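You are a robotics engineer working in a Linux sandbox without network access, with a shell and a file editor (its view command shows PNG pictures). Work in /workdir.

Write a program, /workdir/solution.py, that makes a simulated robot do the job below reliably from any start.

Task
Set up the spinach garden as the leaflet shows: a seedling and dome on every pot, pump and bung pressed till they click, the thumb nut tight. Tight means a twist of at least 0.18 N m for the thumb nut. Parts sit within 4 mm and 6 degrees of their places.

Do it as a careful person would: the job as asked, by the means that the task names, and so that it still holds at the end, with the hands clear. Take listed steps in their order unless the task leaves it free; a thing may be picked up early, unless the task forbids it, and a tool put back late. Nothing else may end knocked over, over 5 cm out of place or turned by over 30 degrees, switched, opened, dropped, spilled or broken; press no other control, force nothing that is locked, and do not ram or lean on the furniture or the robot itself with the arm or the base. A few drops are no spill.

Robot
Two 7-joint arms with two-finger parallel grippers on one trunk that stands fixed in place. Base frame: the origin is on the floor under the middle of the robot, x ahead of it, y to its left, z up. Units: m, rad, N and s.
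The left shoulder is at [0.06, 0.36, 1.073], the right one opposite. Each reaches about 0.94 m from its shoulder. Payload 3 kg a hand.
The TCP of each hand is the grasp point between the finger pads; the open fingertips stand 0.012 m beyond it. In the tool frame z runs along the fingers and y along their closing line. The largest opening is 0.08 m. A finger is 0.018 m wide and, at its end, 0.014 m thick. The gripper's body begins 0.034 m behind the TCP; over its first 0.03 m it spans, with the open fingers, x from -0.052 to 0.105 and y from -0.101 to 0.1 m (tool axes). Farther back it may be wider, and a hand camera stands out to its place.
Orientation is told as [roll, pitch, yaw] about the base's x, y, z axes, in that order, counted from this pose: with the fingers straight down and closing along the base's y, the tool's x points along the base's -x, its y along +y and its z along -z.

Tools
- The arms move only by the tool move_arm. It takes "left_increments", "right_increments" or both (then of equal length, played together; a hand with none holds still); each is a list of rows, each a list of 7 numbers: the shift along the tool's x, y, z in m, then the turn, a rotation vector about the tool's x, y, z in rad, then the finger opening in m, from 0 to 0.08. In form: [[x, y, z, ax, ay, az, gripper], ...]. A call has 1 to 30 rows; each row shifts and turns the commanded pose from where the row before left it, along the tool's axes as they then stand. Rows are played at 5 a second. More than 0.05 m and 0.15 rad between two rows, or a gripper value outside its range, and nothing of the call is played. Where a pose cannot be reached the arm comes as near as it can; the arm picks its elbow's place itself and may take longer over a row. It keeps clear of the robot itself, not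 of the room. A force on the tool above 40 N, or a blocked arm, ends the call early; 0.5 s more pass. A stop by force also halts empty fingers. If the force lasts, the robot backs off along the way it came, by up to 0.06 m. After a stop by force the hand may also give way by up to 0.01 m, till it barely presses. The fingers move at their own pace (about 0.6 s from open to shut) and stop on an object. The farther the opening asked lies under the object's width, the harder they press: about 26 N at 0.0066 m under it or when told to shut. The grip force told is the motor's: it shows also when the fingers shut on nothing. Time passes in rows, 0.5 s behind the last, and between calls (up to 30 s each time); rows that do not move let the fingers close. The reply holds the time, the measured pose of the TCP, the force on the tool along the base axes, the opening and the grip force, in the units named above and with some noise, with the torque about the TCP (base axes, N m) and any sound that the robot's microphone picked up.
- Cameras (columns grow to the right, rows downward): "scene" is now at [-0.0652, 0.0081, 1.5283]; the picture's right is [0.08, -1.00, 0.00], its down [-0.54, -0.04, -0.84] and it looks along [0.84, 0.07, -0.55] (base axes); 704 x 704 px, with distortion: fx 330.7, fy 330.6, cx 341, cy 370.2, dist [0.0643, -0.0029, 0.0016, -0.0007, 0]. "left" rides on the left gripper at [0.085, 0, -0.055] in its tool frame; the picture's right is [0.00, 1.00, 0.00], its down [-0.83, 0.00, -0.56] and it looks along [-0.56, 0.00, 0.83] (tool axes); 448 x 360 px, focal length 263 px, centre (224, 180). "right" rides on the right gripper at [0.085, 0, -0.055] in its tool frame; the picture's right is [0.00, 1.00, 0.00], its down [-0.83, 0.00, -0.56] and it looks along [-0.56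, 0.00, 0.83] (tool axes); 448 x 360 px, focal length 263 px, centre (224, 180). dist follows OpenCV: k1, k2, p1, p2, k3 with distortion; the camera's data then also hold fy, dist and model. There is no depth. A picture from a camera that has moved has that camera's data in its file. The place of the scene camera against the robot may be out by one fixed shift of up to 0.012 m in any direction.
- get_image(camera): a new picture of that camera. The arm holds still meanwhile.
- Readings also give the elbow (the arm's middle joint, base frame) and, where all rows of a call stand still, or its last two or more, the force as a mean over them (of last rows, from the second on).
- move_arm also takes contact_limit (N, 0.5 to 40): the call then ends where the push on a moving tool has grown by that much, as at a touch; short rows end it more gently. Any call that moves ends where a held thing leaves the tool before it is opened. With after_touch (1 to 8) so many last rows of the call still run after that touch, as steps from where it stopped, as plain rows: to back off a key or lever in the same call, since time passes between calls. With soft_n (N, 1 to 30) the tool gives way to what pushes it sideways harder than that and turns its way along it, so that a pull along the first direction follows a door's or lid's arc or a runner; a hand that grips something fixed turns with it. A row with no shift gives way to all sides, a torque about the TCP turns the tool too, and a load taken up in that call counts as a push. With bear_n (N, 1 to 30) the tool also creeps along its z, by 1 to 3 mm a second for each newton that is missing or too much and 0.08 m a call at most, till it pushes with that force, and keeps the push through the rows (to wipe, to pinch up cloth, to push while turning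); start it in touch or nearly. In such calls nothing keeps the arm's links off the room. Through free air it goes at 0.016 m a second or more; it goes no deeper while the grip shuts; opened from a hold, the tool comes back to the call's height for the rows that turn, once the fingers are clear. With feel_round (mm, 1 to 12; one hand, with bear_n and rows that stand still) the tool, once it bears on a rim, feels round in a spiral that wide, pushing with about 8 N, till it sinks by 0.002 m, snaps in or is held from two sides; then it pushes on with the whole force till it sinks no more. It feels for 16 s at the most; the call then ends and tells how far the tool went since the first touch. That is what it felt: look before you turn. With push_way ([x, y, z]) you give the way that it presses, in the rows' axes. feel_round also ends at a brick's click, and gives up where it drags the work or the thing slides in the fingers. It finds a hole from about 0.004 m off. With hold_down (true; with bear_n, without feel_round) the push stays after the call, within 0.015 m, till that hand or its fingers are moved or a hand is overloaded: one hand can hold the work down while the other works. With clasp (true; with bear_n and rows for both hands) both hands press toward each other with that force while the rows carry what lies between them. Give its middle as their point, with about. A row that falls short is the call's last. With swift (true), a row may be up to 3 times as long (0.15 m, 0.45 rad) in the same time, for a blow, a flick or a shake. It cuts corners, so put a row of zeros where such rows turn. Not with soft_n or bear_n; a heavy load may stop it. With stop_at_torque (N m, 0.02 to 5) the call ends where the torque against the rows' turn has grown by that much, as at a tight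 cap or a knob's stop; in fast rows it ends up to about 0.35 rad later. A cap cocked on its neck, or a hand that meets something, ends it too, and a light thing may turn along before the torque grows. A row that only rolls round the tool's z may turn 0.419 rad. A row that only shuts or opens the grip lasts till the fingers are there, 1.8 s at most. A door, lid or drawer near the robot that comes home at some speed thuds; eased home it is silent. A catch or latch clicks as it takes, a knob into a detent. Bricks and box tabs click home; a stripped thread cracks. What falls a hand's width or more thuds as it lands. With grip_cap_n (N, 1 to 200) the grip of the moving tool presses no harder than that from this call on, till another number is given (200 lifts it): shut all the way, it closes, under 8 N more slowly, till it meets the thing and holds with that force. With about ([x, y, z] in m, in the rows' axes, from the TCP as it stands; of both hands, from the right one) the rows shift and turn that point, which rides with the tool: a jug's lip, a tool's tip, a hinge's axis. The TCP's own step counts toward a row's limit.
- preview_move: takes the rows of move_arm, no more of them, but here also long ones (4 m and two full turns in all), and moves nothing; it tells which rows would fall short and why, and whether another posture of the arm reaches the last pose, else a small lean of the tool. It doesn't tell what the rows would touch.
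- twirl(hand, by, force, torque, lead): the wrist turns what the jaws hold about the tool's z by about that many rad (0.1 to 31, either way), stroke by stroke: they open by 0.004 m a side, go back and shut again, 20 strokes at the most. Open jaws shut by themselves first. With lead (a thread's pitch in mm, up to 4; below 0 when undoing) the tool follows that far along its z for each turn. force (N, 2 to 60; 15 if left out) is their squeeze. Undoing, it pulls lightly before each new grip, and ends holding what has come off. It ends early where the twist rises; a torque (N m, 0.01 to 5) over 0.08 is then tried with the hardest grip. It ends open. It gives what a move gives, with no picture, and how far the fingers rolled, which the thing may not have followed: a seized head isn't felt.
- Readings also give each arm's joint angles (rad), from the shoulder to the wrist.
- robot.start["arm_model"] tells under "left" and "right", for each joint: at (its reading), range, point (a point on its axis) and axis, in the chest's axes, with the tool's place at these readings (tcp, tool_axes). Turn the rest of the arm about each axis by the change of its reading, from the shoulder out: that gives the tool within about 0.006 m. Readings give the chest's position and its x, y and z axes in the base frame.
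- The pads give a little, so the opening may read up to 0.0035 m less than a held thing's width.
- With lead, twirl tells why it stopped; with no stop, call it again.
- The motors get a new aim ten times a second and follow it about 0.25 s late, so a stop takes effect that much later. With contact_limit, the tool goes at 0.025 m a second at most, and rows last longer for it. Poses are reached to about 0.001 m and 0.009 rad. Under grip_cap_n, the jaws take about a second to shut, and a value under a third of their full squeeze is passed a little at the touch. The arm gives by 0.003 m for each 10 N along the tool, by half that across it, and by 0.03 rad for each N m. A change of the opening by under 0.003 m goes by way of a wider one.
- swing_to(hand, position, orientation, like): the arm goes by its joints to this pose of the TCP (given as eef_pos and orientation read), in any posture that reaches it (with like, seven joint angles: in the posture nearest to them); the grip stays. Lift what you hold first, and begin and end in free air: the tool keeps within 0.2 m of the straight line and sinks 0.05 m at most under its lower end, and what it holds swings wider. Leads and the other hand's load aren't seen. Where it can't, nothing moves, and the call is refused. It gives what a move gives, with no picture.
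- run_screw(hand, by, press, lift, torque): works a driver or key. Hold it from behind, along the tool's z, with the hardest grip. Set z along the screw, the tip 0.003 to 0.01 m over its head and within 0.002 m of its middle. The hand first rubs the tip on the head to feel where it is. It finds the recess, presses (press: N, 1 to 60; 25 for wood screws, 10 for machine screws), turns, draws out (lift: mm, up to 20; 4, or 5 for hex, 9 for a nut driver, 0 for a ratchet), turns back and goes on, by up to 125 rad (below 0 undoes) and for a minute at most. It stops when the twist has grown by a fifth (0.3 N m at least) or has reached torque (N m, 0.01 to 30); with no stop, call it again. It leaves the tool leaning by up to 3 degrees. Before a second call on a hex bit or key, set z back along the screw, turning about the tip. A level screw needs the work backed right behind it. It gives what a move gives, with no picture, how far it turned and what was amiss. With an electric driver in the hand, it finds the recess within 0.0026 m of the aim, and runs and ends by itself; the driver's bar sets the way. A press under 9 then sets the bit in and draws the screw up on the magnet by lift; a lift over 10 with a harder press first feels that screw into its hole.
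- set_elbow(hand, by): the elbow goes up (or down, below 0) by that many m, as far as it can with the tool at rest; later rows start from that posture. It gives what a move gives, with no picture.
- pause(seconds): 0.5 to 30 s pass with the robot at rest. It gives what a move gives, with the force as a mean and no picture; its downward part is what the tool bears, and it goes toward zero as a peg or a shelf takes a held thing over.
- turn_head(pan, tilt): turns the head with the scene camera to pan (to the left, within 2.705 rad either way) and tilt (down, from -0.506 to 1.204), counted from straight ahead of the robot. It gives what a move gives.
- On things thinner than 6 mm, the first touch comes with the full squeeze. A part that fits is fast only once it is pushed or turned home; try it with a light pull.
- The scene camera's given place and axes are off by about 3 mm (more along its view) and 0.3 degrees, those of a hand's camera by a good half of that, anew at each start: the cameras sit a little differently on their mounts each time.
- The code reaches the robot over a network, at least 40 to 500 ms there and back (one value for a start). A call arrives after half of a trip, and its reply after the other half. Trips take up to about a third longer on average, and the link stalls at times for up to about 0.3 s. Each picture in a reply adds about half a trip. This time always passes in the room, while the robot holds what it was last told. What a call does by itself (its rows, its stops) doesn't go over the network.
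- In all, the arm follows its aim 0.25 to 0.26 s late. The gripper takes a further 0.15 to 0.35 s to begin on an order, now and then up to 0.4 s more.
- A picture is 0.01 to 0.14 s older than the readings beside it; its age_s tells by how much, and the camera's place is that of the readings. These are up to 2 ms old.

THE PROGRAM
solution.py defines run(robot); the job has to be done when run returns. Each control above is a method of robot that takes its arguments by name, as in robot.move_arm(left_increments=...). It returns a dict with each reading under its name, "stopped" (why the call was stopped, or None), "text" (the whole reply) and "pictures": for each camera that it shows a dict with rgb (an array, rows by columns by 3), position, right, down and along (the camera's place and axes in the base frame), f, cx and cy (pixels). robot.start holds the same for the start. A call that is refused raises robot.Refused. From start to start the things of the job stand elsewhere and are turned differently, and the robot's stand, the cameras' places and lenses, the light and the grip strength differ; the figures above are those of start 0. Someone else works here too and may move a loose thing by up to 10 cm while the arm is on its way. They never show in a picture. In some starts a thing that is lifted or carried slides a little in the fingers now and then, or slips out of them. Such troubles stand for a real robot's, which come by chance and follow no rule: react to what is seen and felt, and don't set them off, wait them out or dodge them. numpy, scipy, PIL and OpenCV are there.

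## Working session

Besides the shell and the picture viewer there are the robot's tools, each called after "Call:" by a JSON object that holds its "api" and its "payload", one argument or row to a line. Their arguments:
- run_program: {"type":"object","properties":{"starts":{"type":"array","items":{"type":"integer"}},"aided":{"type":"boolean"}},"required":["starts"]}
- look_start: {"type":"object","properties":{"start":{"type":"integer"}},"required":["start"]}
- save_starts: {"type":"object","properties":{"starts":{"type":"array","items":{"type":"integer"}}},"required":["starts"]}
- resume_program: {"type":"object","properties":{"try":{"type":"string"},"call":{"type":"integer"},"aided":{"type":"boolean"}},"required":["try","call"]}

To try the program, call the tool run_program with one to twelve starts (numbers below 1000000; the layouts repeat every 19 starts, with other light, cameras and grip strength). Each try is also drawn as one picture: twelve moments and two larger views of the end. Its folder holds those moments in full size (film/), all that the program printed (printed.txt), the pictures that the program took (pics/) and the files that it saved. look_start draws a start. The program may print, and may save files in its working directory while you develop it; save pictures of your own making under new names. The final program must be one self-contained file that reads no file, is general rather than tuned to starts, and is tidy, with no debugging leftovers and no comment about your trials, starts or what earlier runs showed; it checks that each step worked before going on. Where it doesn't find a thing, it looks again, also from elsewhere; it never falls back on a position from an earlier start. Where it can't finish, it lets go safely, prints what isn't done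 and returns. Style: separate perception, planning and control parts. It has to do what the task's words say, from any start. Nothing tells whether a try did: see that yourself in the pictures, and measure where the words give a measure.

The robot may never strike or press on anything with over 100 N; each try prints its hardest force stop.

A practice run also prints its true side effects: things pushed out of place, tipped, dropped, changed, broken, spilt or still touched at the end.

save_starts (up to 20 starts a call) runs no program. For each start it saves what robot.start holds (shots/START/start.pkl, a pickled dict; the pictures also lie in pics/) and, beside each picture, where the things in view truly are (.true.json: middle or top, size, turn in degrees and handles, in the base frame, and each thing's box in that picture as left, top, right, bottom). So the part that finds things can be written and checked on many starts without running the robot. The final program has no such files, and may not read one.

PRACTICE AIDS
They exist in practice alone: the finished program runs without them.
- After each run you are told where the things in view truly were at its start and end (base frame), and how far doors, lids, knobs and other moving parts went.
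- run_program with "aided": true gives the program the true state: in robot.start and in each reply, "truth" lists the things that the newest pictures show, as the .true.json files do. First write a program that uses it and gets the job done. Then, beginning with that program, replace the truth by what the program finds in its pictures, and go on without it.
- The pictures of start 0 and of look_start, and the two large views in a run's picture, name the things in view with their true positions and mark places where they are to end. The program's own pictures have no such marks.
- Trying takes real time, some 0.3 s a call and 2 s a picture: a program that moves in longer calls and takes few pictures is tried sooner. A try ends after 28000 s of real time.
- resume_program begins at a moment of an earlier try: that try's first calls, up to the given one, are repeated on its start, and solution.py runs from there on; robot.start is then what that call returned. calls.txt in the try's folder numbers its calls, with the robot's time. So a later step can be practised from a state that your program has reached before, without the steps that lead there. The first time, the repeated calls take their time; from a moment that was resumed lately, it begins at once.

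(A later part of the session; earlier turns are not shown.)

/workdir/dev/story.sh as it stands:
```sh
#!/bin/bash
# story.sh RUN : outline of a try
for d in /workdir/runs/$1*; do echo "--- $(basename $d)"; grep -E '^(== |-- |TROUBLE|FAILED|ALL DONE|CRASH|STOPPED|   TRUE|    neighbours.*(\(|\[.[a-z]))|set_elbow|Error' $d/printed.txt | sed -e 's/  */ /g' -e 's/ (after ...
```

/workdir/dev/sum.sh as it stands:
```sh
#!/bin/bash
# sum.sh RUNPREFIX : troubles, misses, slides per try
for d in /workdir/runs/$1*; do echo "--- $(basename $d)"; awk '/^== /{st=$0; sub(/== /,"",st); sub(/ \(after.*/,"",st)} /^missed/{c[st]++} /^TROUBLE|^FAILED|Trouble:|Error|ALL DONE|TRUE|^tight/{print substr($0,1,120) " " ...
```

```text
truly, at the end (base frame, m): garden tank middle [0.654, 0.021, 0.778], turned -92.0 degrees; planting deck middle [0.638, 0.022, 0.82], turned -92.0 degrees; net pot middle [0.66, 0.105, 0.804], turned -93.0 degrees; spinach seedling middle [0.66, 0.104, 0.819], turned -93.0 degrees; seedling dome middle [0.66, 0.104, 0.842], turned -92.0 degrees; net pot middle [0.659, 0.049, 0.804], turned -92.0 degrees; spinach seedling middle [0.659, 0.049, 0.819], turned -93.0 degrees; seedling dome middle [0.658, 0.049, 0.842], turned -92.0 degrees; net pot middle [0.658, -0.006, 0.804], turned -92.0 degrees; spinach seedling middle [0.658, -0.006, 0.819], turned -92.0 degrees; seedling dome middle [0.659, -0.007, 0.842], turned -92.0 degrees; net pot middle [0.655, -0.063, 0.804], turned -92.0 degrees; spinach seedling middle [0.654, -0.063, 0.819], turned -92.0 degrees; seedling dome middle [0.654, -0.063, 0.842], turned -92.0 degrees; level stick middle [0.603, 0.097, 0.797], turned -91.0 degrees; lamp post middle [0.724, 0.018, 0.868], turned -92.0 degrees
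.8 -0.3 -0. ] 0.0 0.85 1.0
    fit lamp: [655.9  21.7 939.2] y-2.8 t1.7 d[ 0.3  0.8 -0.5] m0.97 v0.87
seen lamp [-1.2  0.9 -2.2] 1.7 0.97 0.87
  #441 t888.9 r 18  p[665.5, -253.8, 1030.2] o[-0.002, 0.0, 1.573] F[0.11, 0.08, -0.51] M[0.01, 0.02, 0.0] w79.8/0.0 ey-0.31 q[0.1, 1.0, -1.5] 
ALL DONE
The garden is set up.
==================================================================================================================================================================================================================================================================================================================================================================================================================================================================================================================================================================================================================================================================================================================================================================================================================================================================================================================================================================================================================================================================================================================================================================================================================================================================================================================================================================================================================================================================================================================================================================================================================================================================================================================================================================================================================================================================================================================================================================================================================================================================================================================================================================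==================
seedling 4 it does not sit in its place #209; tight 0.0 0.28 #426; ALL DONE #441

start 134: the program ran to its end; ended at 737 s after 399 calls; force stops 0; side effects: none; picture: runs/046_start134/film.png
truly, at the start (base frame, m): garden tank middle [0.828, 0.06, 0.778], turned -83.0 degrees; planting deck middle [0.673, 0.374, 0.77], turned -96.0 degrees; net pot middle [0.6, -0.19, 0.77], turned -84.0 degrees; spinach seedling middle [0.667, -0.182, 0.781], turned -84.0 degrees; seedling dome middle [0.734, -0.174, 0.773], turned -84.0 degrees; net pot middle [0.608, -0.257, 0.77], turned -84.0 degrees; spinach seedling middle [0.674, -0.25, 0.781], turned -84.0 degrees; seedling dome middle [0.742, -0.242, 0.773], turned -84.0 degrees; net pot middle [0.615, -0.325, 0.77], turned -84.0 degrees; spinach seedling middle [0.682, -0.317, 0.781], turned -84.0 degrees; seedling dome middle [0.75, -0.309, 0.773], turned -84.0 degrees; net pot middle [0.623, -0.392, 0.77], turned -84.0 degrees; spinach seedling middle [0.69, -0.385, 0.781], turned -84.0 degrees; seedling dome middle [0.757, -0.377, 0.773], turned -84.0 degrees; level stick middle [0.802, -0.167, 0.781], turned -84.0 degrees; lamp post middle [0.88, -0.26, 0.85], turned -84.0 degrees
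truly, at the end (base frame, m): garden tank middle [0.661, 0.008, 0.778], turned -90.0 degrees; planting deck middle [0.646, 0.008, 0.82], turned -90.0 degrees; net pot middle [0.667, 0.092, 0.804], turned -90.0 degrees; spinach seedling middle [0.667, 0.093, 0.819], turned -90.0 degrees; seedling dome middle [0.667, 0.092, 0.842], turned -90.0 degrees; net pot middle [0.666, 0.037, 0.804], turned -90.0 degrees; spinach seedling middle [0.666, 0.038, 0.819], turned -90.0 degrees; seedling dome middle [0.667, 0.037, 0.842], turned -90.0 degrees; net pot middle [0.667, -0.02, 0.804], turned -90.0 degrees; spinach seedling middle [0.666, -0.019, 0.819], turned -90.0 degrees; seedling dome middle [0.667, -0.02, 0.842], turned -90.0 degrees; net pot middle [0.667, -0.075, 0.804], turned -90.0 degrees; spinach seedling middle [0.668, -0.075, 0.819], turned -90.0 degrees; seedling dome middle [0.667, -0.075, 0.842], turned -90.0 degrees; level stick middle [0.608, 0.083, 0.797], turned -90.0 degrees; lamp post middle [0.732, 0.007, 0.868], turned -90.0 degrees
2 -1.4  0. ] m0.84 v1.00
seen thumb nut [-3.2 -1.4  0. ] 0.0 0.84 1.0
    fit lamp: [663.4   7.9 939.6] y-1.2 t1.6 d[ 0.4 -0.5 -0.1] m0.92 v0.84
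seen lamp [-1.1 -0.5 -1.8] 1.6 0.92 0.84
  #399 t737.3 r 18  p[672.8, -271.7, 1029.8] o[-0.002, 0.0, 1.572] F[0.01, -0.09, -0.27] M[-0.03, 0.01, 0.01] w79.5/0.0 ey-0.31 q[0.1, 1.0, -1.5] 
ALL DONE
The garden is set up.
====================================================================================================================================================================================================================================================================================================================================================================================================================================================================================================================================================================================================================================================================================================================================================================================================================================================================================================================================================================================================================================================================================================================================================================================================================================================================================================================================================================================================================================================================================================================================================================================================================================================================================================================================================================================================================================================================================================================================================================================================================================================================================================================================================================================
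tight 0.0 0.25 #386; ALL DONE #399

start 135: the program ran to its end; ended at 756 s after 414 calls; force stops 0; side effects: none; picture: runs/046_start135/film.png
truly, at the start (base frame, m): garden tank middle [0.815, -0.005, 0.778], turned -87.0 degrees; planting deck middle [0.666, 0.312, 0.77], turned -89.0 degrees; net pot middle [0.612, -0.189, 0.77], turned -89.0 degrees; spinach seedling middle [0.679, -0.188, 0.781], turned -89.0 degrees; seedling dome middle [0.747, -0.187, 0.773], turned -89.0 degrees; net pot middle [0.613, -0.257, 0.77], turned -89.0 degrees; spinach seedling middle [0.68, -0.256, 0.781], turned -89.0 degrees; seedling dome middle [0.748, -0.255, 0.773], turned -89.0 degrees; net pot middle [0.614, -0.325, 0.77], turned -89.0 degrees; spinach seedling middle [0.681, -0.324, 0.781], turned -89.0 degrees; seedling dome middle [0.749, -0.323, 0.773], turned -89.0 degrees; net pot middle [0.615, -0.393, 0.77], turned -89.0 degrees; spinach seedling middle [0.682, -0.392, 0.781], turned -89.0 degrees; seedling dome middle [0.75, -0.391, 0.773], turned -89.0 degrees; level stick middle [0.815, -0.186, 0.781], turned -89.0 degrees; lamp post middle [0.884, -0.287, 0.85], turned -89.0 degrees
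truly, at the end (base frame, m): garden tank middle [0.661, -0.004, 0.778], turned -89.0 degrees; planting deck middle [0.645, -0.004, 0.82], turned -89.0 degrees; net pot middle [0.663, 0.081, 0.804], turned -90.0 degrees; spinach seedling middle [0.664, 0.082, 0.819], turned -90.0 degrees; seedling dome middle [0.664, 0.081, 0.842], turned -89.0 degrees; net pot middle [0.664, 0.025, 0.804], turned -88.0 degrees; spinach seedling middle [0.664, 0.025, 0.819], turned -92.0 degrees; seedling dome middle [0.664, 0.026, 0.842], turned -89.0 degrees; net pot middle [0.666, -0.031, 0.804], turned -89.0 degrees; spinach seedling middle [0.666, -0.031, 0.819], turned -89.0 degrees; seedling dome middle [0.666, -0.031, 0.842], turned -89.0 degrees; net pot middle [0.667, -0.086, 0.804], turned -90.0 degrees; spinach seedling middle [0.667, -0.086, 0.819], turned -89.0 degrees; seedling dome middle [0.667, -0.085, 0.842], turned -89.0 degrees; level stick middle [0.605, 0.071, 0.797], turned -66.0 degrees; lamp post middle [0.731, -0.003, 0.868], turned -89.0 degrees
9 -0.1  0. ] m0.86 v1.00
seen thumb nut [-3.9 -0.1  0. ] 0.0 0.86 1.0
    fit lamp: [662.9  -1.6 939.5] y-1.1 t1.7 d[ 0.2  2.1 -0.2] m0.95 v0.87
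seen lamp [-1.3  2.  -1.9] 1.7 0.95 0.87
  #414 t756.4 r 18  p[673.6, -270.7, 1030.3] o[0.0, -0.002, 1.574] F[0.14, -0.31, -0.51] M[-0.02, 0.01, 0.01] w79.4/0.0 ey-0.31 q[0.1, 1.1, -1.5] 
ALL DONE
The garden is set up.
====================================================================================================================================================================================================================================================================================================================================================================================================================================================================================================================================================================================================================================================================================================================================================================================================================================================================================================================================================================================================================================================================================================================================================================================================================================================================================================================================================================================================================================================================================================================================================================================================================================================================================================================================================================================================================================================================================================================================================================================================================================================================================================================================================================================
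tight 0.0 0.22 #401; ALL DONE #414

start 136: the program ran to its end; ended at 754 s after 424 calls; force stops 0; side effects: none; picture: runs/046_start136/film.png
truly, at the start (base frame, m): garden tank middle [0.83, 0.046, 0.778], turned -91.0 degrees; planting deck middle [0.698, 0.35, 0.77], turned -85.0 degrees; net pot middle [0.62, -0.173, 0.77], turned -90.0 degrees; spinach seedling middle [0.687, -0.173, 0.781], turned -90.0 degrees; seedling dome middle [0.755, -0.173, 0.773], turned -90.0 degrees; net pot middle [0.62, -0.241, 0.77], turned -90.0 degrees; spinach seedling middle [0.687, -0.241, 0.781], turned -90.0 degrees; seedling dome middle [0.755, -0.241, 0.773], turned -90.0 degrees; net pot middle [0.62, -0.309, 0.77], turned -90.0 degrees; spinach seedling middle [0.687, -0.309, 0.781], turned -90.0 degrees; seedling dome middle [0.755, -0.309, 0.773], turned -90.0 degrees; net pot middle [0.62, -0.377, 0.77], turned -90.0 degrees; spinach seedling middle [0.687, -0.377, 0.781], turned -90.0 degrees; seedling dome middle [0.755, -0.377, 0.773], turned -90.0 degrees; level stick middle [0.823, -0.173, 0.781], turned -90.0 degrees; lamp post middle [0.89, -0.275, 0.85], turned -90.0 degrees
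truly, at the end (base frame, m): garden tank middle [0.669, 0.017, 0.778], turned -88.0 degrees; planting deck middle [0.654, 0.016, 0.82], turned -88.0 degrees; net pot middle [0.672, 0.102, 0.804], turned -88.0 degrees; spinach seedling middle [0.672, 0.102, 0.819], turned -88.0 degrees; seedling dome middle [0.672, 0.101, 0.842], turned -88.0 degrees; net pot middle [0.673, 0.044, 0.804], turned -88.0 degrees; spinach seedling middle [0.673, 0.044, 0.819], turned -88.0 degrees; seedling dome middle [0.674, 0.044, 0.842], turned -88.0 degrees; net pot middle [0.675, -0.01, 0.804], turned -88.0 degrees; spinach seedling middle [0.675, -0.009, 0.819], turned -88.0 degrees; seedling dome middle [0.676, -0.01, 0.842], turned -88.0 degrees; net pot middle [0.678, -0.066, 0.804], turned -89.0 degrees; spinach seedling middle [0.678, -0.065, 0.819], turned -88.0 degrees; seedling dome middle [0.678, -0.066, 0.842], turned -88.0 degrees; level stick middle [0.614, 0.09, 0.797], turned -88.0 degrees; lamp post middle [0.74, 0.019, 0.868], turned -88.0 degrees
4 -0. ] 0.0 0.84 1.0
    fit lamp: [670.5  19.2 939.6] y-0.4 t1.5 d[-0.   2.1 -0.1] m0.89 v0.86
seen lamp [-1.6  2.  -1.8] 1.5 0.89 0.86
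  #424 t753.5 r 18  p[679.3, -259.7, 1029.5] o[-0.002, -0.002, 1.572] F[-0.17, 0.14, -0.05] M[-0.01, 0.04, 0.01] w79.5/0.1 ey-0.31 q[0.1, 1.1, -1.5] 
ALL DONE
The garden is set up.
====================================================================================================================================================================================================================================================================================================================================================================================================================================================================================================================================================================================================================================================================================================================================================================================================================================================================================================================================================================================================================================================================================================================================================================================================================================================================================================================================================================================================================================================================================================================================================================================================================================================================================================================================================================================================================================================================================================================================================================================================================================================================================================================================================================================
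seedling 1 it does not sit in its place #155; tight 0.0 0.24 #409; ALL DONE #424

start 137: the program ran to its end; ended at 716 s after 398 calls; force stops 0; side effects: none; picture: runs/046_start137/film.png
truly, at the start (base frame, m): garden tank middle [0.818, 0.033, 0.778], turned -63.0 degrees; planting deck middle [0.705, 0.342, 0.77], turned -89.0 degrees; net pot middle [0.609, -0.219, 0.77], turned -90.0 degrees; spinach seedling middle [0.676, -0.219, 0.781], turned -90.0 degrees; seedling dome middle [0.744, -0.219, 0.773], turned -90.0 degrees; net pot middle [0.609, -0.287, 0.77], turned -90.0 degrees; spinach seedling middle [0.676, -0.287, 0.781], turned -90.0 degrees; seedling dome middle [0.744, -0.287, 0.773], turned -90.0 degrees; net pot middle [0.609, -0.355, 0.77], turned -90.0 degrees; spinach seedling middle [0.676, -0.355, 0.781], turned -90.0 degrees; seedling dome middle [0.744, -0.355, 0.773], turned -90.0 degrees; net pot middle [0.609, -0.423, 0.77], turned -90.0 degrees; spinach seedling middle [0.676, -0.423, 0.781], turned -90.0 degrees; seedling dome middle [0.744, -0.423, 0.773], turned -90.0 degrees; level stick middle [0.812, -0.219, 0.781], turned -90.0 degrees; lamp post middle [0.879, -0.321, 0.85], turned -90.0 degrees
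truly, at the end (base frame, m): garden tank middle [0.657, -0.036, 0.778], turned -89.0 degrees; planting deck middle [0.643, -0.036, 0.82], turned -89.0 degrees; net pot middle [0.662, 0.048, 0.804], turned -89.0 degrees; spinach seedling middle [0.663, 0.049, 0.819], turned -89.0 degrees; seedling dome middle [0.663, 0.049, 0.842], turned -89.0 degrees; net pot middle [0.663, -0.007, 0.804], turned -89.0 degrees; spinach seedling middle [0.664, -0.007, 0.819], turned -89.0 degrees; seedling dome middle [0.664, -0.007, 0.842], turned -90.0 degrees; net pot middle [0.664, -0.063, 0.804], turned -88.0 degrees; spinach seedling middle [0.664, -0.063, 0.819], turned -90.0 degrees; seedling dome middle [0.665, -0.063, 0.842], turned -90.0 degrees; net pot middle [0.664, -0.12, 0.804], turned -89.0 degrees; spinach seedling middle [0.665, -0.119, 0.819], turned -90.0 degrees; seedling dome middle [0.665, -0.121, 0.842], turned -90.0 degrees; level stick middle [0.604, 0.039, 0.797], turned -81.0 degrees; lamp post middle [0.728, -0.036, 0.868], turned -89.0 degrees
deck: [641.6 -37.7 740. ] y0.4 t0.0 d[-2. -1.  0.] m0.89 v0.39
    fit level stick: [604.2  37.9 763.5] y0.4 t0.0 d[1.1 0.8 0. ] m0.87 v0.57
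seen level stick [1.1 0.8 0. ] 0.0 0.87 0.57
  #398 t716.4 r 18  p[668.4, -307.0, 1030.6] o[0.002, 0.004, 1.572] F[0.14, -0.29, 0.21] M[0.01, -0.03, 0.04] w80.0/0.0 ey-0.31 q[0.1, 1.0, -1.6] 
ALL DONE
The garden is set up.
====================================================================================================================================================================================================================================================================================================================================================================================================================================================================================================================================================================================================================================================================================================================================================================================================================================================================================================================================================================================================================================================================================================================================================================================================================================================================================================================================================================================================================================================================================================================================================================================================================================================================================================================================================================================================================================================================================================================================================================================================================================================================================================================================================================================
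tight 0.0 0.27 #381; ALL DONE #398
```

```bash
cd /workdir; bash dev/sum.sh 046 | grep -v '^tight\|ALL DONE' | cut -c1-170; bash dev/story.sh 046_start130 140 | tail -22; grep -h '^seen lamp' runs/046*/printed.txt | awk '{printf "%s | ", $0} NR%3==0{print ""}' | sed 's/seen lamp//g'
```

```text
--- 046_start126
bung 0.25     slid [ 1.3 -0.  -0.6] 0.059 0.73 0.61 #77
seedling 2 0.45     slid [ 0.1 -0.7 -2.2] 0.013 0.74 0.57 #169
TROUBLE thumb nut it slipped out of the fingers #313
misses: thumb nut x1; deck x1;  hunts: thumb nut x1;  calls #418
--- 046_start127
misses: thumb nut x1; deck x1;  hunts:  calls #398
--- 046_start128
misses: lamp x1;  hunts:  calls #395
--- 046_start129
seedling 4 0.4     slid [ 0.1 -0.9 -3.4] 0.019 0.76 0.41 #196
misses: level stick x1; thumb nut x2;  hunts:  calls #401
--- 046_start130
TROUBLE pump it slipped out of the fingers #19
TROUBLE pump it does not sit in its place #36
TROUBLE level stick it slipped out of the fingers #74
TROUBLE level stick the fingers met something beside it #100
FAILED         ~~~~~~~~~~~~~~~~~~~^^^^^^^^^^^^^^^^^^^^^^^^^^^^^^^^^^^^^^^^^^^^^^^^^ #101
misses:  hunts: level stick x8;  calls #107
--- 046_start131
pump 0.56     slid [ 0.3 -0.   0.8] 0.047 0.91 0.59 #23
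TROUBLE pot 4 it slipped out of the fingers #143
lamp 0.09     slid [ 2.5  0.1 -4. ] 0.074 0.64 0.14 #321
TROUBLE thumb nut it slipped out of the fingers #347
misses: level stick x1; thumb nut x2; deck x1; lamp x2;  hunts: pot 4 x1; thumb nut x1; lamp x1;  calls #452
--- 046_start132
dome 1 1.0     slid [ 0.1 -0.1  3.2] 0.005 0.8 0.15 #214
misses: level stick x1; lamp x7; post x1;  hunts: dome 1 x8;  calls #427
--- 046_start133
TROUBLE seedling 4 it does not sit in its place #209
lamp 0.63     slid [-0.9 -0.2  1.9] 0.021 0.47 0.36 #317
misses: level stick x1; deck x1; post x1;  hunts:  calls #441
--- 046_start134
pump 0.54     slid [ 0.4  0.  -0.7] 0.078 0.81 0.48 #22
misses: lamp x2;  hunts:  calls #399
--- 046_start135
bung 0.42     slid [ 0.2 -0.1  0.8] 0.015 0.8 0.52 #75
thumb nut 0.45     slid [-0.2 -0.1  0.5] 0.015 0.72 0.68 #334
misses: level stick x1; lamp x3;  hunts: dome 1 x7;  calls #414
--- 046_start136
TROUBLE seedling 1 it does not sit in its place #155
misses: thumb nut x2; lamp x3;  hunts:  calls #424
--- 046_start137
misses: deck x1;  hunts:  calls #398
--- 046_start130
== pump #11
-- hover #11 [-0.03 0. 0. ] z 44 w 9.8 part [ 812.9 -386.8 748. ] y-1.8 t0.0 [False, 0, 0]
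TROUBLE pump it slipped out of the fingers
-- hover #20 [-0.02 0. 0. ] z 44 w 9.8 part [ 814.1 -387. 748. ] y-1.4 t0.0 [False, 0, 0]
TROUBLE pump it does not sit in its place
-- hover #37 [-0.05 -0. -0. ] z 44 w 9.8 part [610.2 15.5 748. ] y-2.6 t0.0 [False, 0, 0]
== level stick #65
-- hover #65 [-0.03 -0.15 0. ] z 64 w 18.4 part [ 819.2 -182.9 748. ] y-1.8 t0.0 [False, 0, 0]
TROUBLE level stick it slipped out of the fingers
-- hover #75 [-0.03 -0.15 0. ] z 64 w 18.4 part [ 820.7 -183.2 748. ] y-1.8 t0.0 [False, 0, 0]
-- hunt #77
 neighbours [] lost ['dome 2']
 neighbours [] lost ['dome 1', 'dome 2']
-- move_tank #83 [615. 7.4 740. ] y-2.9 t0.0
-- hover #95 [3.39 0.3 0. ] z 32 w 64.4 part [790.8 -25.4 743.9] y104.2 t84.8 [False, 51, 84]
TROUBLE level stick the fingers met something beside it
-- hover #101 [ 0.7 -0.25 0. ] z 32 w 64.4 part [791.4 -26.6 743.9] y104.3 t84.8 [False, 56, 127]
FAILED ~~~~~~~~~~~~~~~~~~~^^^^^^^^^^^^^^^^^^^^^^^^^^^^^^^^^^^^^^^^^^^^^^^^^
 [-1.4  0.1 -5.8] 4.8 0.92 0.58 |  [-1.8  1.9 -1.3] 1.3 0.85 0.86 |  [-0.1 -0.5 -5.8] 4.8 0.93 0.57 | 
 [-0.8  0.4 -1.9] 1.6 0.95 0.87 |  [-0.2 -0.  -5.7] 4.7 0.95 0.58 |  [-1.3  2.  -1.7] 1.6 0.94 0.86 | 
 [-0.9 -0.4 -5.8] 4.8 0.89 0.57 |  [-1.   1.9 -2. ] 1.6 0.99 0.85 |  [-1.   0.1 -5.8] 4.8 0.83 0.7 | 
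 [-0.5  0.2 -2.2] 1.7 0.95 0.84 |  [-0.  -1.5 -5.7] 4.6 0.85 0.58 |  [ 3.8 -0.3 -2.2] 1.7 0.96 0.8 | 
 [-0.8  0.  -5.9] 4.6 0.82 0.68 |  [-1.2  0.9 -2.2] 1.7 0.97 0.87 |  [-1.  -1.3 -6. ] 5.0 0.88 0.58 | 
 [-1.1 -0.5 -1.8] 1.6 0.92 0.84 |  [-1.5 -0.2 -5.1] 4.1 0.86 0.58 |  [-1.3  2.  -1.9] 1.7 0.95 0.87 | 
 [ 0.1  0.5 -6.2] 5.1 0.8 0.57 |  [-1.6  2.  -1.8] 1.5 0.89 0.86 |  [-0.5  0.3 -6.1] 5.1 0.88 0.57 | 
 [ 1.5  1.3 -1.7] 1.5 0.92 0.83 | 
```

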